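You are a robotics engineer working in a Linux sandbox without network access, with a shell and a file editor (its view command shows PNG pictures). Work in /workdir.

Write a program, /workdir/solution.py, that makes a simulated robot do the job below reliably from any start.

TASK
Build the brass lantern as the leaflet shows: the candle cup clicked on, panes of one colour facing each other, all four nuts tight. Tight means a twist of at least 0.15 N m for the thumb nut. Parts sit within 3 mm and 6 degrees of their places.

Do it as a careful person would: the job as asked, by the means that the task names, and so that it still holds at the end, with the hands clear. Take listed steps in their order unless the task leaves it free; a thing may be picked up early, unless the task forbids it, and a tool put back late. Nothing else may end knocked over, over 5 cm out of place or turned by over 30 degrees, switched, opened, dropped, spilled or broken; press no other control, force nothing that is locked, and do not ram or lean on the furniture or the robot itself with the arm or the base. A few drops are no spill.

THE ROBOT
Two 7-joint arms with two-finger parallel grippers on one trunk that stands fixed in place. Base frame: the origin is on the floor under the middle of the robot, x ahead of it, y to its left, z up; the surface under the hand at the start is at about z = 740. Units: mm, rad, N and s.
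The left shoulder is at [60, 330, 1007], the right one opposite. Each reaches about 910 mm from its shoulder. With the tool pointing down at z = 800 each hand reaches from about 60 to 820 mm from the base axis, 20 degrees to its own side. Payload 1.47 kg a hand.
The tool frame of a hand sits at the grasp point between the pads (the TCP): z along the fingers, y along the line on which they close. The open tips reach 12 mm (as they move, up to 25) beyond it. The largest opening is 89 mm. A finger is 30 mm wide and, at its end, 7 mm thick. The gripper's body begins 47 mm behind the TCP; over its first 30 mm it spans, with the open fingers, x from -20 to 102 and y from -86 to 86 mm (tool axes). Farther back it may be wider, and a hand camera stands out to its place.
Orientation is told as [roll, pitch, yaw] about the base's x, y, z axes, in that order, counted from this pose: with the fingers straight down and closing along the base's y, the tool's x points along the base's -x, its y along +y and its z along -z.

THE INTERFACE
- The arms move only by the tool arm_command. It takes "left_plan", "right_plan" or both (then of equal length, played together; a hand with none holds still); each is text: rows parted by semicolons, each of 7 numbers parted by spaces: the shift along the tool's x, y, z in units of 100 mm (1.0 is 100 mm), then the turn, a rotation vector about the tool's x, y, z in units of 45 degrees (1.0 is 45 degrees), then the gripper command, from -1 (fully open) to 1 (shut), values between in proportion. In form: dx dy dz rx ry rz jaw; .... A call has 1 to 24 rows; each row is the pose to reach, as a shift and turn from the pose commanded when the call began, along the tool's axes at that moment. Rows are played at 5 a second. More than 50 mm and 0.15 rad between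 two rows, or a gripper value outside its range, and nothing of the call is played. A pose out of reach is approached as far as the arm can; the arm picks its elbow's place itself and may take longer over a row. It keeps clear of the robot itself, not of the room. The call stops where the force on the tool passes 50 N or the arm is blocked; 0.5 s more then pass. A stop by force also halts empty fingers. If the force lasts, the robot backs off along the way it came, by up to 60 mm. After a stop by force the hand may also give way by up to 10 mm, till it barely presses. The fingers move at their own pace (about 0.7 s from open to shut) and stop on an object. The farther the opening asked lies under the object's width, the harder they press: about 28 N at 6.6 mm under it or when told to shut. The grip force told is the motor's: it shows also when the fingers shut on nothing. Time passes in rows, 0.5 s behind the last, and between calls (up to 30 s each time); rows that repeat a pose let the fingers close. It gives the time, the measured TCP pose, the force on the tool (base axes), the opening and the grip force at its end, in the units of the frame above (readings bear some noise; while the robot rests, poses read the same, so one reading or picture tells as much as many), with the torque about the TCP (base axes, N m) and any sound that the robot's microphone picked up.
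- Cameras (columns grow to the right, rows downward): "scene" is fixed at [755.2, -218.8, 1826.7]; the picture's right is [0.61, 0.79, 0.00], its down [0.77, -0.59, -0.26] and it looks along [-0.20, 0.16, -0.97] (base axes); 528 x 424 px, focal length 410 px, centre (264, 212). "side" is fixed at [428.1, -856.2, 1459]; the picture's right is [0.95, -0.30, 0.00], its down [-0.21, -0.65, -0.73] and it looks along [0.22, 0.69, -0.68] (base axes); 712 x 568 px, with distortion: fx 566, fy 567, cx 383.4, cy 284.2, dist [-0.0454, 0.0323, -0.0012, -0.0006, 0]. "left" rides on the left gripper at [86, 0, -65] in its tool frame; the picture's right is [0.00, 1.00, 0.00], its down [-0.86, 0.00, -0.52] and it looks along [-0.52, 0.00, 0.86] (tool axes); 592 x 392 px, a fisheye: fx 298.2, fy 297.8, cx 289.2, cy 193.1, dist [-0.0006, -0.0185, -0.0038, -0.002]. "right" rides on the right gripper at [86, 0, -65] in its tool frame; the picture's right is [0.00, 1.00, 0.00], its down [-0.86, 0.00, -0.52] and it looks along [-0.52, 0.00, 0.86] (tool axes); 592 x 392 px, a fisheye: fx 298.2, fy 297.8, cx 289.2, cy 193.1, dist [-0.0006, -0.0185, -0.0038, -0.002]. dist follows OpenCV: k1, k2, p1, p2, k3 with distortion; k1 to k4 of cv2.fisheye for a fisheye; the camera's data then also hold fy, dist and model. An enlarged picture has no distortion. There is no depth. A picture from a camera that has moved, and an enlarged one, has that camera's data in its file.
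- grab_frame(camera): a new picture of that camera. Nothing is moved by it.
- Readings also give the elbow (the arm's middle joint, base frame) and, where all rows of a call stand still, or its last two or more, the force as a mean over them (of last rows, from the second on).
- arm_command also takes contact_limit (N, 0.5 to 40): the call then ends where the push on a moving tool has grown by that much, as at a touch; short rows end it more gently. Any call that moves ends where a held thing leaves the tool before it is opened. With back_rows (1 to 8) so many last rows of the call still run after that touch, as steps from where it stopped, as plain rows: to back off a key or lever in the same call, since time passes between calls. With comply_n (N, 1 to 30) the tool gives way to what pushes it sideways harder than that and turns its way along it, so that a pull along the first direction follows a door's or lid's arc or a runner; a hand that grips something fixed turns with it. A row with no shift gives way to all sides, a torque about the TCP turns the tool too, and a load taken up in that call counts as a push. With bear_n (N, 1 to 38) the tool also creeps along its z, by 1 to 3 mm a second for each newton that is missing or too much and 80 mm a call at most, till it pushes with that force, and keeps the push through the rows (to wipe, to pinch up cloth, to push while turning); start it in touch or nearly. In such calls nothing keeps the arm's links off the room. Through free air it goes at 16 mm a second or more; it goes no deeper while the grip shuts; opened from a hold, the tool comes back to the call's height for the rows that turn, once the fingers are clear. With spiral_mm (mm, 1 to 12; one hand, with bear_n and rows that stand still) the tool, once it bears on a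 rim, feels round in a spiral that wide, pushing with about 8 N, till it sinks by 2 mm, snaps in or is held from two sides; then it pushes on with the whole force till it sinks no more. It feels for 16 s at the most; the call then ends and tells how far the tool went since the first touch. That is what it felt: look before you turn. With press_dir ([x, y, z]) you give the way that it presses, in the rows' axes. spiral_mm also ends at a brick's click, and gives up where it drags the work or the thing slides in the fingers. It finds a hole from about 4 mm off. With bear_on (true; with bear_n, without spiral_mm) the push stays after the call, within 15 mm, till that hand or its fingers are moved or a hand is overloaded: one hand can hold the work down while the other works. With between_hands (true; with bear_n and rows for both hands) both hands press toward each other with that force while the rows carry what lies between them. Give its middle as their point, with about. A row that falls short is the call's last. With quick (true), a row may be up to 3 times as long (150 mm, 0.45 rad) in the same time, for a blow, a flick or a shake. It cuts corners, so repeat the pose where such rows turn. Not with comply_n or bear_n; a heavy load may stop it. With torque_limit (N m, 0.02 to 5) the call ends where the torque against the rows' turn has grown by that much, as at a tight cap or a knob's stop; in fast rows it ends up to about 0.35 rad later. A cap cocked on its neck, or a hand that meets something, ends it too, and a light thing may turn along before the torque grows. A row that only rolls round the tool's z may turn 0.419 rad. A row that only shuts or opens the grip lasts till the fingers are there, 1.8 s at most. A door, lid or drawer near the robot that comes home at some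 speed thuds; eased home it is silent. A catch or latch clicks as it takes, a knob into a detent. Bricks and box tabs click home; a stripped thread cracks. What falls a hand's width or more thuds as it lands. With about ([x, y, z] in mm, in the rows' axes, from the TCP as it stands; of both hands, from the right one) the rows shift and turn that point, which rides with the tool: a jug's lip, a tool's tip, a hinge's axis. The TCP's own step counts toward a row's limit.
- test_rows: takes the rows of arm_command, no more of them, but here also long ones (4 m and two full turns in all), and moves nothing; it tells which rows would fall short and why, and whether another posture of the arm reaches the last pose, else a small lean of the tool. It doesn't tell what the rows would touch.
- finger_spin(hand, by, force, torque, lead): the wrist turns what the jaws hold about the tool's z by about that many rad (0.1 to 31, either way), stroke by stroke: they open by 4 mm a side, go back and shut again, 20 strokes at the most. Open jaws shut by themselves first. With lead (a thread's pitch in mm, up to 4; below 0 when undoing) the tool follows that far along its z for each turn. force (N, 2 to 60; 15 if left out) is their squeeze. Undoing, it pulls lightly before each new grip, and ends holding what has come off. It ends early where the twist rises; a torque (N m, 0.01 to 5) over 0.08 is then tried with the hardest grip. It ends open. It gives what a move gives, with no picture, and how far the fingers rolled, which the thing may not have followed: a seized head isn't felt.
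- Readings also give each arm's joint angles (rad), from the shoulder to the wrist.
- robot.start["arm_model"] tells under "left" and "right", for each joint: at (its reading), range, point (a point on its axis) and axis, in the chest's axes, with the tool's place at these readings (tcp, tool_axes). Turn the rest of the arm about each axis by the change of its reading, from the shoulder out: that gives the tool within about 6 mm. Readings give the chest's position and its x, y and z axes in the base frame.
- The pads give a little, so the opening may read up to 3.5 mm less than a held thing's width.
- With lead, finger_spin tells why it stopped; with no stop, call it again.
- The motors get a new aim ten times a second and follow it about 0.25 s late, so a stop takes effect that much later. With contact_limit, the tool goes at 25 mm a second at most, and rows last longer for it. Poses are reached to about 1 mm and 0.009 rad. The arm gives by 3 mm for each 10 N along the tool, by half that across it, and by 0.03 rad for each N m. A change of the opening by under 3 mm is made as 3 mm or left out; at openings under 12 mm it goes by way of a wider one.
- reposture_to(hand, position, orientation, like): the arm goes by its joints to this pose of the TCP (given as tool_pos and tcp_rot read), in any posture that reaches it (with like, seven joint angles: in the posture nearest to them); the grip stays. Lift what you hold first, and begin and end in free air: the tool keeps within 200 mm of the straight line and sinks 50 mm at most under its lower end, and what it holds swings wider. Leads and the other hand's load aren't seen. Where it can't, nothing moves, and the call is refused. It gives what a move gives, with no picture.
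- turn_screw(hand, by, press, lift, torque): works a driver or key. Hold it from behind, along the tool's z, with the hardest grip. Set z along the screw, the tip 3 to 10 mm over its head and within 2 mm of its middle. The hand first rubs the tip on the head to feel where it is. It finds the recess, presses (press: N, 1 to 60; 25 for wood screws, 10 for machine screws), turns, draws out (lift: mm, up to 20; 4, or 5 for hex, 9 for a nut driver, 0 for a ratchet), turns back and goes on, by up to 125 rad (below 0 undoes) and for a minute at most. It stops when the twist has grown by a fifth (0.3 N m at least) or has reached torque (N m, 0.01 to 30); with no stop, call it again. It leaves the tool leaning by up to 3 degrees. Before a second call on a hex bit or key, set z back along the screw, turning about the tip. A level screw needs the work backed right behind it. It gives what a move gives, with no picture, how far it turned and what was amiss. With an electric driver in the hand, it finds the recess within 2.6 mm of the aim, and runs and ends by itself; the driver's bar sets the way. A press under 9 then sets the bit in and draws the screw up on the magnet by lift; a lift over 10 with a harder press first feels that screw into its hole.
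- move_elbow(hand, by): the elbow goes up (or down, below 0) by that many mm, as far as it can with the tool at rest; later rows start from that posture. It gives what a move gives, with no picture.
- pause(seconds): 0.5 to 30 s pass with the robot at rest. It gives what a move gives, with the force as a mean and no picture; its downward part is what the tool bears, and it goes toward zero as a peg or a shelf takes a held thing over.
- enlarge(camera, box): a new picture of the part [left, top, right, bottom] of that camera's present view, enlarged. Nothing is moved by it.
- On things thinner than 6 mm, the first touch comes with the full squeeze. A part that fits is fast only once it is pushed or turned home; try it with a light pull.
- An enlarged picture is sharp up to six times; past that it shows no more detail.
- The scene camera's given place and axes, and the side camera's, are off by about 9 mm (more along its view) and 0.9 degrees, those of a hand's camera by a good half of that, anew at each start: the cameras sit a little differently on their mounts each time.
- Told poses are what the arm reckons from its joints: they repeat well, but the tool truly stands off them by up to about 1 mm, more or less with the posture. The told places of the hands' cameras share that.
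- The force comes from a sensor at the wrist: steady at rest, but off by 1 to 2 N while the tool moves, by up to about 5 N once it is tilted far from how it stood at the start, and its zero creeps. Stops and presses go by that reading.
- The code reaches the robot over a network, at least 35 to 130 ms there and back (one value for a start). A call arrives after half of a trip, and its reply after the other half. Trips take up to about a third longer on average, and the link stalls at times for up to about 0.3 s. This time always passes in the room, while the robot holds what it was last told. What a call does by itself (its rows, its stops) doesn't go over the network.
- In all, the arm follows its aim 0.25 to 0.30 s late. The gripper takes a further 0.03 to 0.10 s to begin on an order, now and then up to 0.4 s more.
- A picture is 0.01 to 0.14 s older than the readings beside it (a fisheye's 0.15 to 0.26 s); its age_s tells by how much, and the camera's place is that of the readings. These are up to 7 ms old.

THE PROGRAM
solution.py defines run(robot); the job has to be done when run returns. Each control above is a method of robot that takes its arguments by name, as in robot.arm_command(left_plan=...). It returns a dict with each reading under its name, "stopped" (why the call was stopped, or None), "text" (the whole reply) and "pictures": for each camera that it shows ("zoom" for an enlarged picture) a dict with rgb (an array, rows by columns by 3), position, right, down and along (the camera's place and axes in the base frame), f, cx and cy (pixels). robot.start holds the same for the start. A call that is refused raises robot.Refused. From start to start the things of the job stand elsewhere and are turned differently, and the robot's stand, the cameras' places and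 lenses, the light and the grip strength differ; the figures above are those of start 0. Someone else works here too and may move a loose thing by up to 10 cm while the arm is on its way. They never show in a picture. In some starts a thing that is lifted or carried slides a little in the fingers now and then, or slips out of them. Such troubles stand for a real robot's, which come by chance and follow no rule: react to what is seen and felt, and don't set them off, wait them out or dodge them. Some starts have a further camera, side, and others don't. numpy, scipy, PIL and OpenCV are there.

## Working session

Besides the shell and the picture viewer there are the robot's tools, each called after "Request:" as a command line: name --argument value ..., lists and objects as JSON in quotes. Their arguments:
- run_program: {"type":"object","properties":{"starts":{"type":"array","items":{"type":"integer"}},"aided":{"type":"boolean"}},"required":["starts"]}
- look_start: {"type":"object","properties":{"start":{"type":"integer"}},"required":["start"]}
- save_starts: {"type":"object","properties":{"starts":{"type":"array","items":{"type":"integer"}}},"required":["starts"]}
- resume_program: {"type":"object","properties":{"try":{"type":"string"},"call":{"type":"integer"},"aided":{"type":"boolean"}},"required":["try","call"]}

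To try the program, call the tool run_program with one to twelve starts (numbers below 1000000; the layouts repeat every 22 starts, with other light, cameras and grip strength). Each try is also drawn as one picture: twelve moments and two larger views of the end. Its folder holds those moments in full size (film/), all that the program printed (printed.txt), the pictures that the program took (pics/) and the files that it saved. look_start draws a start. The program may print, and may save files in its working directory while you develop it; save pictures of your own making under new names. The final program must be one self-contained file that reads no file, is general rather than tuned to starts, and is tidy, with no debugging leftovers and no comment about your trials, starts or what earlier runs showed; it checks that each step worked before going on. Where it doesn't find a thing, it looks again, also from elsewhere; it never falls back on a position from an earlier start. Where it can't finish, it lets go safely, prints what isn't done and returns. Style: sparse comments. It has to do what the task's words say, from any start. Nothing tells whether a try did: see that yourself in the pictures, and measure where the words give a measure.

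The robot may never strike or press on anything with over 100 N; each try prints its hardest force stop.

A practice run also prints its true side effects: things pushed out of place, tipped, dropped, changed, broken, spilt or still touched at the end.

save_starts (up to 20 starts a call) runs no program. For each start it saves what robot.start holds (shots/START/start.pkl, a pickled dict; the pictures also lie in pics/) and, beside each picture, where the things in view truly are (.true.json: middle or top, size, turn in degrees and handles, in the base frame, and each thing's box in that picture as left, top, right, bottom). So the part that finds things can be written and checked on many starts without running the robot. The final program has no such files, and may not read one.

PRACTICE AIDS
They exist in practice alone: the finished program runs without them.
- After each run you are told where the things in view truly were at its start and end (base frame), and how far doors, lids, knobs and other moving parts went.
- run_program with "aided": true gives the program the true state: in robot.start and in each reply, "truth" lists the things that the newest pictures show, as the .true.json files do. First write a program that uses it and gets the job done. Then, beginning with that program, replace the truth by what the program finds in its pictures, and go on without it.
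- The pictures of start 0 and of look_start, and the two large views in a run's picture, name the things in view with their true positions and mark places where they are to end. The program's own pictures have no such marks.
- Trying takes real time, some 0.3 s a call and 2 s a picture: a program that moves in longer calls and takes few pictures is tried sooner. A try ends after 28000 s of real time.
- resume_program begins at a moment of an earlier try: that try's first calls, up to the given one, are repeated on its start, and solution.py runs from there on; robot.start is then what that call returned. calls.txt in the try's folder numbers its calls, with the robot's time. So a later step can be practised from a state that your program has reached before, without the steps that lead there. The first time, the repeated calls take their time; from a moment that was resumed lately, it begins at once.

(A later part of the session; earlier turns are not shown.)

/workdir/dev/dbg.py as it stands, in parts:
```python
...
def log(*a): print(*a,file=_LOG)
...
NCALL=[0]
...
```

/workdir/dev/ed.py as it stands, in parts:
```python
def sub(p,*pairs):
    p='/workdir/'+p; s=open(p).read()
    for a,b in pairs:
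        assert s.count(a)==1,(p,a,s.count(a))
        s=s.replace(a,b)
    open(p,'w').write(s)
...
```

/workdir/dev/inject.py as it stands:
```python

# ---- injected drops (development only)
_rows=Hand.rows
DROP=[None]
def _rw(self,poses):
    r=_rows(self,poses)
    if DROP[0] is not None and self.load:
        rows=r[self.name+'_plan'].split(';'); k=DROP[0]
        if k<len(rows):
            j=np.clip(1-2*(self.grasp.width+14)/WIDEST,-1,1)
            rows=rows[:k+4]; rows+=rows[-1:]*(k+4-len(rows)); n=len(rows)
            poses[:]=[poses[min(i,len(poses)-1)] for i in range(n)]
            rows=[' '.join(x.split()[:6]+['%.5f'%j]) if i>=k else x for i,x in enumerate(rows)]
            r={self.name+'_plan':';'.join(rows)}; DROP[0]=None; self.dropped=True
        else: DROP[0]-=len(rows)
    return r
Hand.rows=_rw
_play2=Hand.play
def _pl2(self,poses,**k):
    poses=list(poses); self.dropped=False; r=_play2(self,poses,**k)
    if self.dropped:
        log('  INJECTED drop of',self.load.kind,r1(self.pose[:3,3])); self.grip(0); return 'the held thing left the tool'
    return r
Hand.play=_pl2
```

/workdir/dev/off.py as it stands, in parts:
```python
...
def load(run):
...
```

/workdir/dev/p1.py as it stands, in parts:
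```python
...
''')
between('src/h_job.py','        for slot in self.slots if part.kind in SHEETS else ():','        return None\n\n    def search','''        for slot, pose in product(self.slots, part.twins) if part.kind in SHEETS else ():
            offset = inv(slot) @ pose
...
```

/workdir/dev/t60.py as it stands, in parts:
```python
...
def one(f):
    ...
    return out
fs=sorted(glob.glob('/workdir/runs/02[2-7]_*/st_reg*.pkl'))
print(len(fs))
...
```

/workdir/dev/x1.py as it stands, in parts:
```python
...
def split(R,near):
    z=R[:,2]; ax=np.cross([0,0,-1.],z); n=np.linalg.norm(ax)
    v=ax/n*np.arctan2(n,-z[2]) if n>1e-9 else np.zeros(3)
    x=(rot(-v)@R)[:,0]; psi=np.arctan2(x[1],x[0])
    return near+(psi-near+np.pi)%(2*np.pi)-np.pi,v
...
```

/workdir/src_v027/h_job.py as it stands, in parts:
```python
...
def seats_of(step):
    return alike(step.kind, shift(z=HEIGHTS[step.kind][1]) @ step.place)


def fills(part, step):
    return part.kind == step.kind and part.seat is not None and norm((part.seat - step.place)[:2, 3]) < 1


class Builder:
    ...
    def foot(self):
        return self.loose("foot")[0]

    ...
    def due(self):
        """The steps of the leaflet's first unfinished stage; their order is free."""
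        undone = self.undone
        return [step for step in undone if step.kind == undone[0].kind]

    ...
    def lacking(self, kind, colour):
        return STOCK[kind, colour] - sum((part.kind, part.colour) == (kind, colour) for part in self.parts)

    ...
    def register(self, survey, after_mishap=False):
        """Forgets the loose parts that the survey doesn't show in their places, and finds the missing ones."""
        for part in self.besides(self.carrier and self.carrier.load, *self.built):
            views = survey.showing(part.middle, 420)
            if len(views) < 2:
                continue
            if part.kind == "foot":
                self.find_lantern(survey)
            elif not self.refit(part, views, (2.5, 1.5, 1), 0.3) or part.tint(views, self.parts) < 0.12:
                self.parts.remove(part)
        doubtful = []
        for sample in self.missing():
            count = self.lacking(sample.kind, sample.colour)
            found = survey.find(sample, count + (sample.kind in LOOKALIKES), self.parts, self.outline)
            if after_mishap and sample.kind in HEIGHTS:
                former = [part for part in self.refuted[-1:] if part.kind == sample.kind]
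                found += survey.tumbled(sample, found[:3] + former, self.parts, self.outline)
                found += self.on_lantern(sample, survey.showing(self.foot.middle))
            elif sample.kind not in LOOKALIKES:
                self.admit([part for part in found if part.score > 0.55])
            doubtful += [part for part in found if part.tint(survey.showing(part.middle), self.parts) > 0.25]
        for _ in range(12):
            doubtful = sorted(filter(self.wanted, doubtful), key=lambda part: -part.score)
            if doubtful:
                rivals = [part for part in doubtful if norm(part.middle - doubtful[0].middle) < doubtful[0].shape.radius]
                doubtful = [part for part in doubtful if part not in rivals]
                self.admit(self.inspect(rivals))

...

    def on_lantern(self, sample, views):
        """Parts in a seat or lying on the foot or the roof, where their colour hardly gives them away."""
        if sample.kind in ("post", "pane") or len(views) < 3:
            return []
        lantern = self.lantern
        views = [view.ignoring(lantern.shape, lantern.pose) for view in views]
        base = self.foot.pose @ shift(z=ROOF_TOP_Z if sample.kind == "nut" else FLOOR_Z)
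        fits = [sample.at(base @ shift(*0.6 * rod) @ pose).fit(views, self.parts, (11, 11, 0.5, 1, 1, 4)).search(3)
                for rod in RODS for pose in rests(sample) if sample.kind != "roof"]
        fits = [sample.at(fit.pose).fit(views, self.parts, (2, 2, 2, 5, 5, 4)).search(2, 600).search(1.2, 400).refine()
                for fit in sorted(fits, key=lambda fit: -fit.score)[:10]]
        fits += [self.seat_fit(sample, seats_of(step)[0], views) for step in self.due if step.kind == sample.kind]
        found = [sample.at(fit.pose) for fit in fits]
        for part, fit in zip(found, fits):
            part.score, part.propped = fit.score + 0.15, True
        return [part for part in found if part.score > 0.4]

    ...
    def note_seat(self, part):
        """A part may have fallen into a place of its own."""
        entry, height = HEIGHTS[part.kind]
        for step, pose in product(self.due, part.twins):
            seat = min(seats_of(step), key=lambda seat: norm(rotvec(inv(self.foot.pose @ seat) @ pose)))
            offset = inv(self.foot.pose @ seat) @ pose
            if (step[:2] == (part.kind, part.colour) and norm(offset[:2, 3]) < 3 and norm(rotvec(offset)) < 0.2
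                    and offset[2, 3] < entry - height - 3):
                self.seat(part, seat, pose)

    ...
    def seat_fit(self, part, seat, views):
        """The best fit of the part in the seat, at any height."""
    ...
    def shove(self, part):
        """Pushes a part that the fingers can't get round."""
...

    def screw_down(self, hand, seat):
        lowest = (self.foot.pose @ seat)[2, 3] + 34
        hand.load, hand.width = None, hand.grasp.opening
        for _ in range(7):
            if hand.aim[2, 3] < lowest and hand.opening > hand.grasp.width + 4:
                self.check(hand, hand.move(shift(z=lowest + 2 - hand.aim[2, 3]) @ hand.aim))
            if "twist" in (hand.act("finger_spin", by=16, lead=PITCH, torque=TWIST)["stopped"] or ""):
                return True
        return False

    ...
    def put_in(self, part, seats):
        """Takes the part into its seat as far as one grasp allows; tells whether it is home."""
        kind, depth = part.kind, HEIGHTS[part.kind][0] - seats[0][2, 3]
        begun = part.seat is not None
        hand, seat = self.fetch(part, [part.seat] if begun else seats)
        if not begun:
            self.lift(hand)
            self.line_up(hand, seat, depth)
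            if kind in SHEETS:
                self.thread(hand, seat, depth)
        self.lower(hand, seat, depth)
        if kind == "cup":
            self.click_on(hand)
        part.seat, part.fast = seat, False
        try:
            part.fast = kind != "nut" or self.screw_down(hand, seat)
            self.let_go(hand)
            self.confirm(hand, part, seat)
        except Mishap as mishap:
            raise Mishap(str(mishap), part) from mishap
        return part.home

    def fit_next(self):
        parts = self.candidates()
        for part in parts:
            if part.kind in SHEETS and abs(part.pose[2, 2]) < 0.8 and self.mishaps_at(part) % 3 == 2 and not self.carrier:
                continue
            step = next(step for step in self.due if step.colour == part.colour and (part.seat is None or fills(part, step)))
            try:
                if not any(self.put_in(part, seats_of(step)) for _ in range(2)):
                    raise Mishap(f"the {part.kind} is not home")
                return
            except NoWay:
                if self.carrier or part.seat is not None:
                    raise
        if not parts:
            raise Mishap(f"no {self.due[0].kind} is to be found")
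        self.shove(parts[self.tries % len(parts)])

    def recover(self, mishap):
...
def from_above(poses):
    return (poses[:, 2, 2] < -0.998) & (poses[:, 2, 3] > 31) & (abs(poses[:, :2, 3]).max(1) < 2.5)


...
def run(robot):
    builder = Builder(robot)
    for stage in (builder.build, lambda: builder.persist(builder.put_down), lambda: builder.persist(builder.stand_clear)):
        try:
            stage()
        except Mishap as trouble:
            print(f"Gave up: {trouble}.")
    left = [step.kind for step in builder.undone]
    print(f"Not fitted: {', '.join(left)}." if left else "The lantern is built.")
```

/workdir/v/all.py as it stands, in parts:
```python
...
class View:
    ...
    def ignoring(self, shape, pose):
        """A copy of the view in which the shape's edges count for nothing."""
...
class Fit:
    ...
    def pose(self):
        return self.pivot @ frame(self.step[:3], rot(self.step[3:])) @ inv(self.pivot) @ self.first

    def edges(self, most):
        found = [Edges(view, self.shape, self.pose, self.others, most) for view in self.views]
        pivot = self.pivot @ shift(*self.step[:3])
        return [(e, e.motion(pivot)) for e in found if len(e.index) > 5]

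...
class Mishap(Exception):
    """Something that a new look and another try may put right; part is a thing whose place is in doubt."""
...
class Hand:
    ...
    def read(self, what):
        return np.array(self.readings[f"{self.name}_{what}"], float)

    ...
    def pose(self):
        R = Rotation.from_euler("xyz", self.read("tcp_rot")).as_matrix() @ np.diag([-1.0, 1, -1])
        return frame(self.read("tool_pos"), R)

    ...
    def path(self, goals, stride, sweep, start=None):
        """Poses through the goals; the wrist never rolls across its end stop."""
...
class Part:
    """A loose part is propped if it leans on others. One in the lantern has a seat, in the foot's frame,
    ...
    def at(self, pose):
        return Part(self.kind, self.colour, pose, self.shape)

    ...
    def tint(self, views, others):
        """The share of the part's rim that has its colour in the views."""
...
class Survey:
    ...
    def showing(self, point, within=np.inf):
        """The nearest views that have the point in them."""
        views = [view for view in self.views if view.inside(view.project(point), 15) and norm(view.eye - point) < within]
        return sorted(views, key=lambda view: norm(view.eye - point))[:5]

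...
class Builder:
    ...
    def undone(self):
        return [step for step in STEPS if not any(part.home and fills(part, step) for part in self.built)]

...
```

```bash
cd /workdir; cat dev/ed.py; cat > v/e.py <<'E'
import sys; sys.path.insert(0,'dev')
from ed import *
sub('src/h_job.py',
('''                self.parts.remove(part)
        doubtful = []
''','''                self.parts.remove(part)
        doubtful, close = [], self.past_lantern(survey) if after_mishap else []
        self.look_into_seats(close)
'''),
('''found += self.on_lantern(sample, survey.showing(self.foot.middle))''','''found += self.on_lantern(sample, close)'''),
('''    def on_lantern(self, sample, views):
        """Parts in a seat or lying on the foot or the roof, where their colour hardly gives them away."""
        if sample.kind in ("post", "pane") or len(views) < 3:
            return []
        lantern = self.lantern
        views = [view.ignoring(lantern.shape, lantern.pose) for view in views]
''','''    def past_lantern(self, survey):
        """The views of the lantern, without its own edges."""
        lantern, views = self.lantern, survey.showing(self.foot.middle)
        return [view.ignoring(lantern.shape, lantern.pose) for view in views if len(views) > 2]

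    def look_into_seats(self, views):
        """A missing part may have fallen into a place of its own."""
        for step in self.due if views else ():
            part, seat = Part(step.kind, step.colour), seats_of(step)[0]
            if self.lacking(step.kind, step.colour) and not any(fills(other, step) for other in self.built):
                fit = self.seat_fit(part, seat, views)
                if fit.score > 0.2 and part.at(fit.pose).tint(views, self.parts) > 0.4:
                    self.parts.append(part)
                    self.seat(part, seat, fit.pose)

    def on_lantern(self, sample, views):
        """Parts that lie on the foot or the roof, where their colour hardly gives them away."""
        if sample.kind in ("post", "pane") or not views:
            return []
'''),
('''        fits += [self.seat_fit(sample, seats_of(step)[0], views) for step in self.due if step.kind == sample.kind]
''',''),
('''        """A part may have fallen into a place of its own."""
        entry, height''','''        """Tells a part that stands in a seat from a loose one."""
        entry, height'''),
('''            part.fast = kind != "nut" or self.screw_down(hand, seat)
''','''            part.fast = kind != "nut" or self.screw_down(hand, seat)
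'''),
('''    def screw_down(self, hand, seat):
        lowest =''','''    def screw_down(self, hand, seat):
        """Tells whether the nut is tight. One that has slid off the hand's axis has to be gripped anew first."""
        if not from_above(hand.grasp.pose[None])[0]:
            return False
        lowest ='''),
('''        if not parts:
            raise Mishap(f"no {self.due[0].kind} is to be found")
        self.shove(parts[self.tries % len(parts)])
''','''        if parts:
            self.shove(parts[self.tries % len(parts)])
        if self.undone:
            raise Mishap(f"no {self.due[0].kind} is to be found")
'''),
('''        except Mishap as trouble:
            print(f"Gave up: {trouble}.")''','''        except Exception as trouble:
            print(f"Gave up: {trouble}.")'''),
)
E
python3 v/e.py; sed -i 's/if len(ST\[.extra.\])>4: return out/if len(ST["extra"])<=4: return out/; s/02\[2-7\]_/02[5-7]_/; s/Pool(6)/Pool(2)/' dev/t60.py; OMP_NUM_THREADS=1 timeout 550 python3 dev/t60.py > v/t60b.txt; wc -l v/t60b.txt; grep -c ERR v/t60b.txt; grep ERR v/t60b.txt | head -5; grep True v/t60b.txt; for k in cup candle post panel pane roof nut; do echo $k; grep " $k False" v/t60b.txt | sort -k5 -r -n | head -3; done
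```

```text
def sub(p,*pairs):
    p='/workdir/'+p; s=open(p).read()
    for a,b in pairs:
        assert s.count(a)==1,(p,a,s.count(a))
        s=s.replace(a,b)
    open(p,'w').write(s)
def between(p,a,b,new):
    p='/workdir/'+p; s=open(p).read(); i=s.index(a); j=s.index(b,i) if b else len(s)
    open(p,'w').write(s[:i]+new+s[j:])
45 v/t60b.txt
0
027_start100 reg1058 candle True 0.58 0.76 0.4 0.98 325 ['cup']
027_start100 reg1118 candle True 0.67 0.81 -0.1 1.0 328 ['cup']
027_start100 reg224 candle True 0.63 0.77 0.6 1.0 241 ['cup']
027_start100 reg322 candle True 0.66 0.8 -0.3 0.99 338 ['cup']
027_start100 reg390 candle True 0.63 0.79 -0.1 0.99 282 ['cup']
027_start100 reg497 candle True 0.65 0.79 0.3 1.0 325 ['cup']
027_start100 reg575 candle True 0.65 0.79 -0.2 1.0 284 ['cup']
027_start100 reg643 candle True 0.67 0.81 -0.6 1.0 328 ['cup']
027_start100 reg749 candle True 0.64 0.79 -0.8 0.99 284 ['cup']
027_start100 reg792 candle True 0.65 0.8 -0.0 1.0 328 ['cup']
027_start100 reg896 candle True 0.64 0.78 0.7 1.0 325 ['cup']
027_start100 reg984 candle True 0.64 0.78 -0.0 1.0 282 ['cup']
027_start101 reg293 panel True 0.29 0.4 0.3 0.86 272 []
027_start101 reg350 panel True 0.42 0.54 -0.5 0.74 327 []
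027_start98 reg308 cup True 0.35 0.38 0.5 0.99 273 []
cup
027_start98 reg96 cup False 0.0 0.01 1.5 1.0 284 []
027_start98 reg163 cup False 0.0 0.01 0.9 1.0 286 []
candle
post
panel
027_start101 reg590 panel False 0.1 0.19 0.2 0.57 331 []
027_start101 reg293 panel False 0.1 0.19 10.5 0.65 277 []
027_start101 reg350 panel False 0.08 0.18 3.5 0.49 333 []
pane
025_start85 reg559 pane False 0.04 0.14 22.1 0.02 306 []
025_start85 reg619 pane False 0.02 0.14 27.4 0.03 306 []
025_start85 reg425 pane False 0.02 0.18 28.6 0.03 308 []
roof
nut
025_start83 reg818 nut False 0.05 -0.0 12.2 0.05 273 []
025_start83 reg955 nut False 0.04 0.02 1.3 0.74 280 []
025_start83 reg755 nut False 0.03 0.01 13.0 0.05 315 []
```

```bash
cd /workdir; cat dev/e7.py; cat dev/e5.py; cat dev/build.sh; cat dev/e13.py
```

```text
def run(robot):
    try:
        b=restore(robot,'016_start7/st_m80.pkl'); h=b.hands[1]; part=h.load
        h.move(shift(z=15)@h.aim,still=2); A=h.aim
        for d in (0,.3,.6,.9,1.2,1.5,1.2,.9,.6,0):
            h.play([shift(d,0,0)@A]*2); p0=h.pose[:3,3]
            v=h.picture(b.foot.corners[b.foot.corners[:,2]<TABLE+40],12); T=Builder.lantern_in(b,[v])
            log('>> cmd',d,'read',r1(p0-A[:3,3],2),'after',r1(h.pose[:3,3]-A[:3,3],2),'cam',r1(v.tool[:3,3]-A[:3,3],2),'seen',r1(apply(inv(T),v.tool[:3,3])@b.foot.pose[:3,:3].T+b.foot.pose[:3,3]-A[:3,3],2))
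        C=shift(566.2-A[0,3],-5.2-A[1,3],0)@A
        for d in ((0,0),(.7,0),(1.4,0),(2.2,0),(3.2,0),(-1.4,0),(-2.2,0),(0,1.4),(0,-1.4),(0,2.4)):
            h.move(shift(*d,-6)@C,still=2); f0=h.read('force'); t0=h.read('torque')
            s=b.sink(h,840,(10,),12); log('>> d',d,'short',r1(s),r1(h.pose[:3,3]),'F',r1(h.read('force')-f0))
            if s>2:
                h.play([shift(z=-3)@h.aim]*3); log('>>    pressed',r1(h.pose[:3,3]),'F',r1(h.read('force')-f0),'T',r1(h.read('torque')-t0,2))
                h.play([shift(z=-3)@h.aim]*3); log('>>    pressed',r1(h.pose[:3,3]),'F',r1(h.read('force')-f0),'T',r1(h.read('torque')-t0,2))
            h.move(shift(z=858-h.aim[2,3])@h.aim,stride=8,still=2)
        v=h.picture(b.foot.corners); log('>>',b.readings['truth'][:3])
    except Exception as e:
        log(_tb.format_exc()); print(_tb.format_exc()[-500:])
_run=run
def run(robot):
    try: _run(robot)
    except Exception as e:
        log(_tb.format_exc()); print(_tb.format_exc()[-500:])
#!/bin/bash
cd /workdir; if [ -n "$1" ]; then cat src/*.py dev/dbg.py dev/trace.py dev/$1.py > solution.py; else cat src/*.py > solution.py; fi; python3 -m py_compile solution.py && wc -l solution.py
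exec(open('/workdir/dev/inject.py').read())
import os
START=int(os.getcwd().split('start')[-1])
RNG=np.random.default_rng(START+2000)
CHANCE=dict(cup=.12,candle=.15,post=.06,panel=.1,pane=.1,roof=.25,nut=.1)
MOVED=['foot','rack','roof','post','candle','nut','cup',None,None,None,None,None][START%12]
def _offset(b,parts):
    a=RNG.uniform(0,6.28); d=RNG.uniform(40,95)*np.array([np.cos(a),np.sin(a),0])
    if parts[0].middle[0]+d[0]<540: d[0]=abs(d[0])
    T=frame(parts[0].middle+d)@turn(Z,RNG.uniform(-.2,.2))@frame(-parts[0].middle)
    for p in parts: p.pose=T@p.pose
    log('MOVED belief',parts[0].kind,r1(d)); print('moved',parts[0].kind,end='; ')
_ff=Builder.fetch_foot
def fetch_foot(self):
    global MOVED
    if MOVED=='foot': MOVED=None; _offset(self,[self.foot])
    return _ff(self)
Builder.fetch_foot=fetch_foot
_cd=Builder.candidates
def _c2(self):
    global MOVED
    r=_cd(self)
    if r and r[0].kind==MOVED: MOVED=None; _offset(self,[r[0]])
    if r and r[0].kind=='panel' and MOVED=='rack': MOVED=None; _offset(self,self.loose('rack')+self.loose('panel')+self.loose('pane'))
    return r
Builder.candidates=_c2
_pi=Builder.put_in; SEEN=set()
def _pd(self,part,seats):
    key=len(self.undone)
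    if key not in SEEN:
        SEEN.add(key)
        if RNG.random()<CHANCE[part.kind]: DROP[0]=int(RNG.integers(2,18)); log('DROP planned',part.kind,DROP[0])
    try: return _pi(self,part,seats)
    finally: DROP[0]=None
Builder.put_in=_pd
_ms=Builder.measure
def _m2(self,hand): DROP[0]=None; return _ms(self,hand)
Builder.measure=_m2
_w=Builder.recover
def _quiet(self,m):
    import io,contextlib
    if NCALL[0]>950: raise RuntimeError('call cap')
    with contextlib.redirect_stdout(io.StringIO()): return _w(self,m)
Builder.recover=_quiet
_ps=Builder.persist
def _p2(self,*a):
    k=self.undone and self.undone[0].kind
    try: return _ps(self,*a)
    finally:
        if self.tries: print(k,'tries',self.tries,'call',NCALL[0],end='; ')
Builder.persist=_p2
_run=run
def run(robot):
    try: _run(robot)
    except Exception as e:
        log(_tb.format_exc()); print(_tb.format_exc()[-500:])
```

```bash
cd /workdir; cat dev/inject.py; cat dev/dbg.py
```

```text
# ---- injected drops (development only)
_rows=Hand.rows
DROP=[None]
def _rw(self,poses):
    r=_rows(self,poses)
    if DROP[0] is not None and self.load:
        rows=r[self.name+'_plan'].split(';'); k=DROP[0]
        if k<len(rows):
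            j=np.clip(1-2*(self.grasp.width+14)/WIDEST,-1,1)
            rows=rows[:k+4]; rows+=rows[-1:]*(k+4-len(rows)); n=len(rows)
            poses[:]=[poses[min(i,len(poses)-1)] for i in range(n)]
            rows=[' '.join(x.split()[:6]+['%.5f'%j]) if i>=k else x for i,x in enumerate(rows)]
            r={self.name+'_plan':';'.join(rows)}; DROP[0]=None; self.dropped=True
        else: DROP[0]-=len(rows)
    return r
Hand.rows=_rw
_play2=Hand.play
def _pl2(self,poses,**k):
    poses=list(poses); self.dropped=False; r=_play2(self,poses,**k)
    if self.dropped:
        log('  INJECTED drop of',self.load.kind,r1(self.pose[:3,3])); self.grip(0); return 'the held thing left the tool'
    return r
Hand.play=_pl2

# ---- development hooks
import pickle as _pk, time as _tm, json as _js
_LOG=open('log.txt','w',buffering=1); _T0=_tm.time()
def log(*a): print(*a,file=_LOG)
def r1(v,n=1): return np.round(np.asarray(v,float),n).tolist()
def pstr(T): return '%s R%s'%(r1(T[:3,3]),r1(rotvec(T)/DEG))
_call=Hand.call
NCALL=[0]
def _logged(self,control,**k):
    r=_call(self,control,**k); NCALL[0]+=1
    if control in('enlarge','grab_frame'):
        return r
    extra={a:b for a,b in k.items() if not a.endswith('_plan') and a!='hand'}
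    n=k.get(self.name+'_plan','').count(';')+1
    tail=[l[:16] if 'as was asked' in l and k.get('contact_limit') else l[:400] for l in r['text'].split('\n') if not l.startswith(('time','left_','right_','chest','left joints','right joints','truth','stops so far'))]
    log('  #%d %.0fs/%.0f %s %s n%d %s -> %s F%s T%s op%s/%s q%s %s'%(NCALL[0],r.get('time',0),_tm.time()-_T0,self.name[0],control[:5],n,extra or '',r1(self.read('tool_pos')),r1(self.read('force')),r1(self.read('torque'),2),self.opening,self.read('gripper_force'),r1(self.read('joint angles')),tail or ''))
    return r
Hand.call=_logged
def draw(view,items,others=(),name=None):
    im=view.rgb[...,::-1].copy()
    for k,(shape,pose) in enumerate(items):
        e=Edges(view,shape,pose,[o for o in others if o[0] is not shape],500)
        for u in e.pixels: cv2.circle(im,(int(u[0]*16),int(u[1]*16)),10,[(0,255,0),(255,0,255),(0,255,255)][k%3],-1,cv2.LINE_AA,4)
    if name: cv2.imwrite('d%03d_%s.jpg'%(NCALL[0],name),im,[1,92])
    return im
def truth(readings,name): return [t for t in readings['truth'] if t['name']==name]
def tpose(t): return shift(*t['centre'][:2],t['foot_top_z'][0])@turn(Z,t['yaw']*DEG)
_play=Hand.play
def _pl(self,poses,**k):
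    r=_play(self,poses,**k); m=self.pose; g=poses[-1]
    _LOG.seek(_LOG.tell()-1); log(' e%s%s'%(r1(m[:3,3]-g[:3,3]),r1(rotvec(m@inv(g))/DEG,2))); return r
Hand.play=_pl
```

```bash
cd /workdir; cat > dev/e15.py <<'E'
exec(open('/workdir/dev/inject.py').read())
import os
START=int(os.getcwd().split('start')[-1])
RNG=np.random.default_rng(START+4000)
CHANCE=dict(cup=.5,candle=.5,post=.2,panel=.25,pane=.25,roof=.5,nut=.25)
SEEN=set()
_lu=Builder.line_up
def _l2(self,hand,seat,depth):
    r=_lu(self,hand,seat,depth); key=len(self.undone); kind=hand.load.kind
    if key not in SEEN:
        SEEN.add(key)
        if RNG.random()<CHANCE[kind]: DROP[0]=int(RNG.integers(0,7)); log('DROP planned',kind,DROP[0])
    return r
Builder.line_up=_l2
_lo=Builder.lower
def _l3(self,*a):
    try: return _lo(self,*a)
    finally: DROP[0]=None
Builder.lower=_l3
_w=Builder.recover
def _quiet(self,m):
    import io,contextlib
    DROP[0]=None
    if NCALL[0]>900: raise RuntimeError('call cap')
    with contextlib.redirect_stdout(io.StringIO()): return _w(self,m)
Builder.recover=_quiet
_ps=Builder.persist
def _p2(self,*a):
    k=self.undone and self.undone[0].kind
    try: return _ps(self,*a)
    except Exception: log(_tb.format_exc()); raise
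    finally:
        if self.tries: print(k,self.tries,'@%d'%NCALL[0],end='; ')
Builder.persist=_p2
E
cat > dev/e5.py <<'E'
_ps=Builder.persist
def _p2(self,*a):
    try: return _ps(self,*a)
    except Exception: log(_tb.format_exc()); raise
Builder.persist=_p2
E
dev/build.sh e15; rm -rf src_v028; cp -r src src_v028; df -h /workdir | tail -1
```

```text
2505 solution.py
/dev/vda        252G  9.8G   72G  12% /
```

Request:
run_program --starts '[104,105,106,107,110,111]' --aided true

```text
start 104: the program ran to its end; ended at 1969 s after 592 calls; force stops 0; side effects: none; picture: runs/028_start104/film.png
truly, at the start (base frame, mm): lantern foot middle [700.0, 18.0, 816.0], turned -2.0 degrees; short candle middle [607.0, -152.0, 779.0], turned 89.0 degrees; corner post middle [720.0, -243.0, 804.0], turned -90.0 degrees; pierced panel middle [545.0, 212.0, 767.0], turned -97.0 degrees; orange pane middle [557.0, 331.0, 785.0], turned -97.0 degrees; corner post middle [720.0, -177.0, 804.0], turned -90.0 degrees; pierced panel middle [610.0, 204.0, 767.0], turned -97.0 degrees; blue pane middle [626.0, 323.0, 785.0], turned -97.0 degrees; corner post middle [650.0, -177.0, 804.0], turned -90.0 degrees; pierced panel middle [676.0, 196.0, 767.0], turned -97.0 degrees; orange pane middle [688.0, 316.0, 785.0], turned -97.0 degrees; corner post middle [650.0, -243.0, 804.0], turned -90.0 degrees; pierced panel middle [741.0, 189.0, 767.0], turned -97.0 degrees; blue pane middle [754.0, 308.0, 785.0], turned -97.0 degrees; domed roof middle [749.0, -455.0, 786.0], turned 38.0 degrees; candle cup middle [530.0, -180.0, 762.0], turned 21.0 degrees
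truly, at the end (base frame, mm): lantern foot middle [571.0, -7.0, 816.0], turned -25.0 degrees; short candle middle [571.0, -8.0, 806.0], turned 141.0 degrees; corner post middle [504.0, -32.0, 819.0], turned -27.0 degrees; pierced panel middle [526.0, 14.0, 782.0], turned -115.0 degrees; orange pane middle [550.0, -53.0, 836.0], turned 156.0 degrees; corner post middle [595.0, -74.0, 819.0], turned -25.0 degrees; pierced panel middle [550.0, -53.0, 782.0], turned -24.0 degrees; blue pane middle [526.0, 13.0, 836.0], turned -114.0 degrees; corner post middle [637.0, 17.0, 819.0], turned -25.0 degrees; pierced panel middle [616.0, -28.0, 782.0], turned -114.0 degrees; orange pane middle [592.0, 38.0, 836.0], turned 156.0 degrees; corner post middle [546.0, 59.0, 819.0], turned -25.0 degrees; pierced panel middle [592.0, 38.0, 782.0], turned 155.0 degrees; blue pane middle [616.0, -28.0, 836.0], turned 65.0 degrees; domed roof middle [571.0, -8.0, 911.0], turned 65.0 degrees; candle cup middle [571.0, -7.0, 778.0], turned 57.0 degrees
panel 1 @259; pane 1 @363; pane 1 @429; The lantern is built.

start 105: the program ran to its end; ended at 2144 s after 555 calls; force stops 0; side effects: none; picture: runs/028_start105/film.png
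truly, at the start (base frame, mm): lantern foot middle [720.0, 49.0, 816.0], turned 87.0 degrees; short candle middle [557.0, -172.0, 779.0], turned -92.0 degrees; corner post middle [717.0, -181.0, 804.0], turned -92.0 degrees; pierced panel middle [554.0, 262.0, 767.0], turned -93.0 degrees; orange pane middle [560.0, 382.0, 785.0], turned -93.0 degrees; corner post middle [719.0, -115.0, 804.0], turned -92.0 degrees; pierced panel middle [620.0, 259.0, 767.0], turned -93.0 degrees; blue pane middle [629.0, 378.0, 785.0], turned -93.0 degrees; corner post middle [649.0, -113.0, 804.0], turned -92.0 degrees; pierced panel middle [686.0, 255.0, 767.0], turned -93.0 degrees; orange pane middle [691.0, 375.0, 785.0], turned -93.0 degrees; corner post middle [647.0, -179.0, 804.0], turned -92.0 degrees; pierced panel middle [752.0, 251.0, 767.0], turned -93.0 degrees; blue pane middle [757.0, 371.0, 785.0], turned -93.0 degrees; domed roof middle [675.0, -391.0, 786.0], turned -155.0 degrees; candle cup middle [509.0, -101.0, 759.0], turned -172.0 degrees
truly, at the end (base frame, mm): lantern foot middle [569.0, 28.0, 816.0], turned 67.0 degrees; short candle middle [570.0, 28.0, 806.0], turned -84.0 degrees; corner post middle [504.0, 1.0, 819.0], turned -23.0 degrees; pierced panel middle [524.0, 47.0, 782.0], turned -113.0 degrees; orange pane middle [550.0, -18.0, 836.0], turned -23.0 degrees; corner post middle [596.0, -37.0, 819.0], turned -24.0 degrees; pierced panel middle [550.0, -18.0, 782.0], turned -23.0 degrees; blue pane middle [524.0, 47.0, 836.0], turned 67.0 degrees; corner post middle [635.0, 55.0, 819.0], turned -23.0 degrees; pierced panel middle [616.0, 9.0, 782.0], turned -113.0 degrees; orange pane middle [589.0, 74.0, 836.0], turned 157.0 degrees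; corner post middle [543.0, 93.0, 819.0], turned -22.0 degrees; pierced panel middle [589.0, 74.0, 782.0], turned -22.0 degrees; blue pane middle [616.0, 9.0, 836.0], turned -113.0 degrees; domed roof middle [570.0, 28.0, 911.0], turned -113.0 degrees; candle cup middle [569.0, 28.0, 778.0], turned -179.0 degrees
panel 3 @339; pane 1 @429; The lantern is built.

start 106: the program ran to its end; ended at 1970 s after 585 calls; force stops 0; side effects: none; picture: runs/028_start106/film.png
truly, at the start (base frame, mm): lantern foot middle [684.0, -23.0, 816.0], turned 109.0 degrees; short candle middle [608.0, -226.0, 779.0], turned -114.0 degrees; corner post middle [720.0, -243.0, 804.0], turned -90.0 degrees; pierced panel middle [536.0, 184.0, 767.0], turned -89.0 degrees; orange pane middle [533.0, 304.0, 785.0], turned -89.0 degrees; corner post middle [720.0, -177.0, 804.0], turned -90.0 degrees; pierced panel middle [602.0, 185.0, 767.0], turned -89.0 degrees; blue pane middle [602.0, 305.0, 785.0], turned -89.0 degrees; corner post middle [650.0, -177.0, 804.0], turned -90.0 degrees; pierced panel middle [668.0, 185.0, 767.0], turned -89.0 degrees; orange pane middle [665.0, 305.0, 785.0], turned -89.0 degrees; corner post middle [650.0, -243.0, 804.0], turned -90.0 degrees; pierced panel middle [734.0, 186.0, 767.0], turned -89.0 degrees; blue pane middle [731.0, 306.0, 785.0], turned -89.0 degrees; domed roof middle [695.0, -461.0, 786.0], turned 45.0 degrees; candle cup middle [512.0, -167.0, 760.0], turned -15.0 degrees
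truly, at the end (base frame, mm): lantern foot middle [565.0, -9.0, 816.0], turned 109.0 degrees; short candle middle [565.0, -9.0, 806.0], turned -81.0 degrees; corner post middle [501.0, 22.0, 819.0], turned -70.0 degrees; pierced panel middle [548.0, 38.0, 782.0], turned -161.0 degrees; orange pane middle [518.0, -26.0, 836.0], turned 109.0 degrees; corner post middle [534.0, -73.0, 819.0], turned -73.0 degrees; pierced panel middle [517.0, -25.0, 782.0], turned -71.0 degrees; blue pane middle [548.0, 39.0, 836.0], turned 19.0 degrees; corner post middle [628.0, -40.0, 819.0], turned -71.0 degrees; pierced panel middle [581.0, -57.0, 782.0], turned 19.0 degrees; orange pane middle [612.0, 7.0, 836.0], turned -71.0 degrees; corner post middle [595.0, 54.0, 819.0], turned -70.0 degrees; pierced panel middle [612.0, 7.0, 782.0], turned -71.0 degrees; blue pane middle [581.0, -57.0, 836.0], turned 19.0 degrees; domed roof middle [565.0, -9.0, 911.0], turned 109.0 degrees; candle cup middle [565.0, -9.0, 778.0], turned -39.0 degrees
post 1 @229; panel 1 @333; pane 2 @440; The lantern is built.

start 107: the program ran to its end; ended at 1887 s after 548 calls; force stops 0; side effects: none; picture: runs/028_start107/film.png
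truly, at the start (base frame, mm): lantern foot middle [743.0, -16.0, 816.0], turned 160.0 degrees; short candle middle [602.0, -178.0, 779.0], turned 3.0 degrees; corner post middle [724.0, -239.0, 804.0], turned -91.0 degrees; pierced panel middle [553.0, 202.0, 767.0], turned -96.0 degrees; orange pane middle [564.0, 322.0, 785.0], turned -96.0 degrees; corner post middle [725.0, -173.0, 804.0], turned -91.0 degrees; pierced panel middle [619.0, 196.0, 767.0], turned -96.0 degrees; blue pane middle [633.0, 315.0, 785.0], turned -96.0 degrees; corner post middle [655.0, -172.0, 804.0], turned -91.0 degrees; pierced panel middle [685.0, 189.0, 767.0], turned -96.0 degrees; orange pane middle [695.0, 308.0, 785.0], turned -96.0 degrees; corner post middle [654.0, -238.0, 804.0], turned -91.0 degrees; pierced panel middle [750.0, 182.0, 767.0], turned -96.0 degrees; blue pane middle [761.0, 302.0, 785.0], turned -96.0 degrees; domed roof middle [736.0, -367.0, 786.0], turned 27.0 degrees; candle cup middle [512.0, -147.0, 759.0], turned -97.0 degrees
truly, at the end (base frame, mm): lantern foot middle [570.0, 4.0, 816.0], turned 147.0 degrees; short candle middle [569.0, 3.0, 806.0], turned 56.0 degrees; corner post middle [501.0, -11.0, 819.0], turned -33.0 degrees; pierced panel middle [528.0, 31.0, 782.0], turned -123.0 degrees; orange pane middle [542.0, -38.0, 836.0], turned 147.0 degrees; corner post middle [585.0, -66.0, 819.0], turned -33.0 degrees; pierced panel middle [542.0, -38.0, 782.0], turned -33.0 degrees; blue pane middle [528.0, 31.0, 836.0], turned 57.0 degrees; corner post middle [639.0, 19.0, 819.0], turned -33.0 degrees; pierced panel middle [612.0, -23.0, 782.0], turned -123.0 degrees; orange pane middle [597.0, 46.0, 836.0], turned 147.0 degrees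; corner post middle [555.0, 73.0, 819.0], turned -33.0 degrees; pierced panel middle [597.0, 46.0, 782.0], turned 147.0 degrees; blue pane middle [612.0, -23.0, 836.0], turned -123.0 degrees; domed roof middle [571.0, 3.0, 911.0], turned 57.0 degrees; candle cup middle [570.0, 4.0, 778.0], turned -101.0 degrees
nut 1 @510; The lantern is built.

start 110: the program ran to its end; ended at 1829 s after 531 calls; force stops 0; side effects: none; picture: runs/028_start110/film.png
truly, at the start (base frame, mm): lantern foot middle [699.0, -69.0, 816.0], turned 142.0 degrees; short candle middle [612.0, -229.0, 779.0], turned 161.0 degrees; corner post middle [720.0, -293.0, 804.0], turned -90.0 degrees; pierced panel middle [552.0, 132.0, 767.0], turned -84.0 degrees; orange pane middle [537.0, 251.0, 785.0], turned -84.0 degrees; corner post middle [720.0, -227.0, 804.0], turned -90.0 degrees; pierced panel middle [617.0, 139.0, 767.0], turned -84.0 degrees; blue pane middle [606.0, 259.0, 785.0], turned -84.0 degrees; corner post middle [650.0, -227.0, 804.0], turned -90.0 degrees; pierced panel middle [683.0, 146.0, 767.0], turned -84.0 degrees; orange pane middle [668.0, 265.0, 785.0], turned -84.0 degrees; corner post middle [650.0, -293.0, 804.0], turned -90.0 degrees; pierced panel middle [748.0, 154.0, 767.0], turned -84.0 degrees; blue pane middle [733.0, 273.0, 785.0], turned -84.0 degrees; domed roof middle [588.0, -437.0, 786.0], turned 176.0 degrees; candle cup middle [531.0, -258.0, 762.0], turned -16.0 degrees
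truly, at the end (base frame, mm): lantern foot middle [569.0, -37.0, 816.0], turned 138.0 degrees; short candle middle [568.0, -37.0, 806.0], turned -151.0 degrees; corner post middle [498.0, -42.0, 819.0], turned -43.0 degrees; pierced panel middle [531.0, -5.0, 782.0], turned -132.0 degrees; orange pane middle [535.0, -75.0, 836.0], turned -41.0 degrees; corner post middle [573.0, -108.0, 819.0], turned -43.0 degrees; pierced panel middle [535.0, -74.0, 782.0], turned -42.0 degrees; blue pane middle [532.0, -4.0, 836.0], turned 49.0 degrees; corner post middle [639.0, -33.0, 819.0], turned -41.0 degrees; pierced panel middle [606.0, -70.0, 782.0], turned -131.0 degrees; orange pane middle [602.0, 0.0, 836.0], turned -42.0 degrees; corner post middle [565.0, 33.0, 819.0], turned -41.0 degrees; pierced panel middle [602.0, 1.0, 782.0], turned -42.0 degrees; blue pane middle [606.0, -71.0, 836.0], turned 48.0 degrees; domed roof middle [569.0, -37.0, 911.0], turned -132.0 degrees; candle cup middle [569.0, -37.0, 778.0], turned 2.0 degrees
The lantern is built.

start 111: the program ran to its end; ended at 1889 s after 590 calls; force stops 0; side effects: none; picture: runs/028_start111/film.png
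truly, at the start (base frame, mm): lantern foot middle [692.0, -4.0, 816.0], turned 44.0 degrees; short candle middle [605.0, -163.0, 779.0], turned 134.0 degrees; corner post middle [720.0, -243.0, 804.0], turned -90.0 degrees; pierced panel middle [544.0, 196.0, 767.0], turned -93.0 degrees; orange pane middle [547.0, 316.0, 785.0], turned -93.0 degrees; corner post middle [720.0, -177.0, 804.0], turned -90.0 degrees; pierced panel middle [609.0, 193.0, 767.0], turned -93.0 degrees; blue pane middle [616.0, 313.0, 785.0], turned -93.0 degrees; corner post middle [650.0, -177.0, 804.0], turned -90.0 degrees; pierced panel middle [675.0, 190.0, 767.0], turned -93.0 degrees; orange pane middle [679.0, 310.0, 785.0], turned -93.0 degrees; corner post middle [650.0, -243.0, 804.0], turned -90.0 degrees; pierced panel middle [741.0, 187.0, 767.0], turned -93.0 degrees; blue pane middle [745.0, 307.0, 785.0], turned -93.0 degrees; domed roof middle [682.0, -357.0, 786.0], turned -113.0 degrees; candle cup middle [544.0, -155.0, 762.0], turned 163.0 degrees
truly, at the end (base frame, mm): lantern foot middle [568.0, -1.0, 816.0], turned 43.0 degrees; short candle middle [568.0, -1.0, 806.0], turned 162.0 degrees; corner post middle [497.0, 1.0, 819.0], turned -47.0 degrees; pierced panel middle [534.0, 36.0, 782.0], turned -137.0 degrees; orange pane middle [531.0, -36.0, 836.0], turned 133.0 degrees; corner post middle [566.0, -72.0, 819.0], turned -46.0 degrees; pierced panel middle [532.0, -35.0, 782.0], turned -47.0 degrees; blue pane middle [533.0, 35.0, 836.0], turned -137.0 degrees; corner post middle [639.0, -3.0, 819.0], turned -46.0 degrees; pierced panel middle [602.0, -37.0, 782.0], turned 44.0 degrees; orange pane middle [604.0, 33.0, 836.0], turned 134.0 degrees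; corner post middle [570.0, 70.0, 819.0], turned -50.0 degrees; pierced panel middle [604.0, 34.0, 782.0], turned -47.0 degrees; blue pane middle [603.0, -37.0, 836.0], turned -136.0 degrees; domed roof middle [569.0, 0.0, 911.0], turned -137.0 degrees; candle cup middle [568.0, -1.0, 778.0], turned 140.0 degrees
cup 1 @91; cup 1 @147; pane 1 @422; The lantern is built.
```

```bash
cd /workdir; for s in 104 105 106 107 110 111; do echo == $s; grep -h "DROP\|INJECTED\|MISHAP" runs/028_start$s/log.txt; done
```

```text
== 104
DROP planned candle 2
  INJECTED drop of candle [571.2, -8.1, 836.3]
DROP planned panel 2
  INJECTED drop of panel [552.2, -52.0, 914.1]
MISHAP 229 try 1 the panel slipped out of the fingers
MISHAP 312 try 1 the pane slipped out of the fingers
DROP planned pane 3
  INJECTED drop of pane [618.6, -26.7, 935.8]
MISHAP 400 try 1 the pane slipped out of the fingers
DROP planned roof 2
  INJECTED drop of roof [569.5, -8.1, 950.3]
DROP planned nut 5
  INJECTED drop of nut [546.9, 59.2, 919.0]
DROP planned nut 4
  INJECTED drop of nut [507.8, -32.6, 917.5]
== 105
DROP planned cup 1
  INJECTED drop of cup [569.5, 28.5, 807.8]
DROP planned panel 2
  INJECTED drop of panel [616.7, 13.3, 912.6]
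MISHAP 258 try 1 the panel slipped out of the fingers
MISHAP 275 try 2 the panel slipped out of the fingers
DROP planned panel 0
  INJECTED drop of panel [584.5, 76.4, 918.3]
MISHAP 306 try 3 the panel slipped out of the fingers
DROP planned pane 0
  INJECTED drop of pane [615.7, 9.7, 940.7]
MISHAP 394 try 1 the pane slipped out of the fingers
DROP planned roof 6
  INJECTED drop of roof [569.5, 27.9, 942.2]
DROP planned nut 6
  INJECTED drop of nut [597.3, -37.0, 907.9]
== 106
MISHAP 178 try 1 the post slipped out of the fingers
DROP planned panel 2
  INJECTED drop of panel [611.5, 12.2, 912.6]
MISHAP 303 try 1 the panel slipped out of the fingers
DROP planned pane 3
  INJECTED drop of pane [582.5, -55.8, 933.7]
MISHAP 386 try 1 the pane slipped out of the fingers
MISHAP 405 try 2 the roof slipped out of the fingers
DROP planned nut 4
  INJECTED drop of nut [596.3, 54.8, 917.8]
== 107
DROP planned cup 1
  INJECTED drop of cup [570.7, 2.9, 808.8]
DROP planned candle 3
  INJECTED drop of candle [569.3, 2.6, 837.9]
DROP planned post 6
  INJECTED drop of post [583.8, -66.1, 875.1]
MISHAP 445 try 1 the nut is not where it was
== 110
DROP planned candle 6
  INJECTED drop of candle [567.7, -37.9, 829.4]
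DROP planned nut 4
  INJECTED drop of nut [565.0, 33.2, 917.6]
== 111
MISHAP 75 try 1 the fingers missed the nut
MISHAP 108 try 1 the cup slipped out of the fingers
DROP planned cup 2
  INJECTED drop of cup [565.5, -2.5, 808.7]
DROP planned post 5
  INJECTED drop of post [496.1, 0.4, 874.1]
DROP planned pane 3
  INJECTED drop of pane [600.7, -38.1, 936.3]
MISHAP 393 try 1 the pane slipped out of the fingers
DROP planned nut 4
  INJECTED drop of nut [498.5, 1.9, 918.2]
DROP planned nut 2
  INJECTED drop of nut [564.6, -73.0, 916.0]
```

```bash
cd /workdir; grep -h "finge n" runs/028_start110/log.txt | cut -c1-520; echo; grep -h "finge n" runs/02[6-8]_*/log.txt | grep -o "\['.*" | sed 's/[0-9.]\+/N/g' | sort | uniq -c | sort -rn | cut -c1-400
```

```text
  #407 856s/1020 r finge n1 {'by': 16, 'lead': 1.0, 'torque': 0.3} -> [564.4, 33.3, 914.7] F[-0.3, 0.2, -0.3] T[-0.03, -0.03, 0.0] op37.2/0.1 q[0.5, 0.6, 0.2, 1.4, -0.1, 1.2, 0.1] ['fingers rolled: 16.005', 'strokes: 7']
  #408 917s/1134 r finge n1 {'by': 16, 'lead': 1.0, 'torque': 0.3} -> [564.2, 33.0, 912.5] F[-0.2, 0.0, -0.2] T[-0.01, -0.01, 0.01] op36.5/0.1 q[0.5, 0.6, 0.2, 1.4, -0.1, 1.2, 0.4] ['fingers rolled: 16.005', 'strokes: 7']
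  #409 956s/1202 r finge n1 {'by': 16, 'lead': 1.0, 'torque': 0.3} -> [563.9, 33.4, 911.6] F[-0.1, 0.4, -0.2] T[-0.06, -0.01, 0.01] op36.9/0.0 q[0.6, 0.6, 0.0, 1.4, 0.0, 1.2, 1.1] ['fingers rolled: 6.702', 'strokes: 5', 'stopped: the twist at the wrist rose to the torque asked for']
  #443 1076s/1375 r finge n1 {'by': 16, 'lead': 1.0, 'torque': 0.3} -> [640.0, -31.8, 914.8] F[0.0, 0.1, 0.1] T[-0.01, 0.0, 0.0] op37.6/0.1 q[0.4, 0.7, 0.1, 1.2, -0.1, 1.2, 0.2] ['fingers rolled: 16.005', 'strokes: 7']
  #444 1138s/1464 r finge n1 {'by': 16, 'lead': 1.0, 'torque': 0.3} -> [639.2, -32.0, 911.5] F[0.0, 0.0, -0.3] T[0.0, 0.0, 0.0] op37.6/0.0 q[0.4, 0.7, 0.1, 1.3, -0.1, 1.2, 0.5] ['fingers rolled: 16.005', 'strokes: 7']
  #446 1190s/1551 r finge n1 {'by': 16, 'lead': 1.0, 'torque': 0.3} -> [639.2, -32.1, 910.7] F[-0.3, 0.1, -0.2] T[-0.01, -0.04, 0.0] op37.6/0.0 q[0.4, 0.7, 0.1, 1.3, -0.1, 1.2, 0.4] ['fingers rolled: 9.25', 'strokes: 6', 'stopped: the twist at the wrist rose to the torque asked for']
  #482 1315s/1725 r finge n1 {'by': 16, 'lead': 1.0, 'torque': 0.3} -> [498.3, -42.0, 915.8] F[-0.2, 0.2, -0.1] T[-0.01, -0.03, 0.01] op36.5/0.0 q[0.4, 0.2, 0.2, 1.9, -0.1, 1.0, 0.3] ['fingers rolled: 16.005', 'strokes: 7']
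  #483 1376s/1820 r finge n1 {'by': 16, 'lead': 1.0, 'torque': 0.3} -> [498.9, -42.2, 914.4] F[0.1, 0.4, 0.2] T[-0.04, 0.03, 0.01] op36.9/0.0 q[0.4, 0.2, 0.2, 1.9, -0.0, 1.0, 0.6] ['fingers rolled: 16.005', 'strokes: 7']
  #484 1442s/1931 r finge n1 {'by': 16, 'lead': 1.0, 'torque': 0.3} -> [498.3, -41.4, 910.7] F[0.3, 0.3, 0.3] T[-0.04, 0.07, 0.01] op37.6/0.1 q[0.5, 0.2, 0.0, 1.9, -0.0, 1.0, 2.4] ['fingers rolled: 11.188', 'strokes: 8']
  #486 1518s/2054 r finge n1 {'by': 16, 'lead': 1.0, 'torque': 0.3} -> [497.9, -42.2, 910.5] F[0.2, 0.6, 0.3] T[-0.09, 0.05, 0.01] op37.2/0.0 q[0.6, 0.2, 0.0, 1.9, 0.0, 1.0, 2.7] ['fingers rolled: 12.915', 'strokes: 8']
  #488 1590s/2159 r finge n1 {'by': 16, 'lead': 1.0, 'torque': 0.3} -> [498.7, -41.0, 910.2] F[0.5, 0.7, 0.4] T[-0.1, 0.08, 0.01] op37.2/0.1 q[0.3, 0.2, 0.3, 1.9, -0.1, 1.0, -0.2] ['fingers rolled: 9.46', 'strokes: 8', 'stopped: the twist at the wrist rose to the torque asked for']
  #522 1711s/2347 r finge n1 {'by': 16, 'lead': 1.0, 'torque': 0.3} -> [573.7, -107.5, 915.7] F[0.0, 0.9, 0.6] T[-0.14, 0.01, 0.01] op36.5/0.0 q[0.2, 0.4, 0.2, 1.7, -0.1, 1.1, -0.1] ['fingers rolled: 16.005', 'strokes: 7']
  #523 1773s/2475 r finge n1 {'by': 16, 'lead': 1.0, 'torque': 0.3} -> [573.1, -108.3, 912.4] F[0.0, 1.1, 0.7] T[-0.17, 0.01, 0.01] op37.6/0.1 q[0.3, 0.4, 0.2, 1.7, -0.0, 1.1, 0.2] ['fingers rolled: 16.005', 'strokes: 7']
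  #524 1813s/2569 r finge n1 {'by': 16, 'lead': 1.0, 'torque': 0.3} -> [573.0, -108.3, 911.1] F[0.2, 0.8, 0.6] T[-0.13, 0.04, 0.01] op36.9/0.1 q[0.4, 0.3, -0.0, 1.8, 0.1, 1.0, 1.7] ['fingers rolled: 7.313', 'strokes: 5', 'stopped: the twist at the wrist rose to the torque asked for']

    154 ['fingers rolled: N', 'strokes: N']
     65 ['fingers rolled: N', 'strokes: N', 'stopped: the twist at the wrist rose to the torque asked for']
      5 ['fingers rolled: N', 'strokes: N', 'stopped: it turns too hard, or the strokes slip, at about N N m']
```

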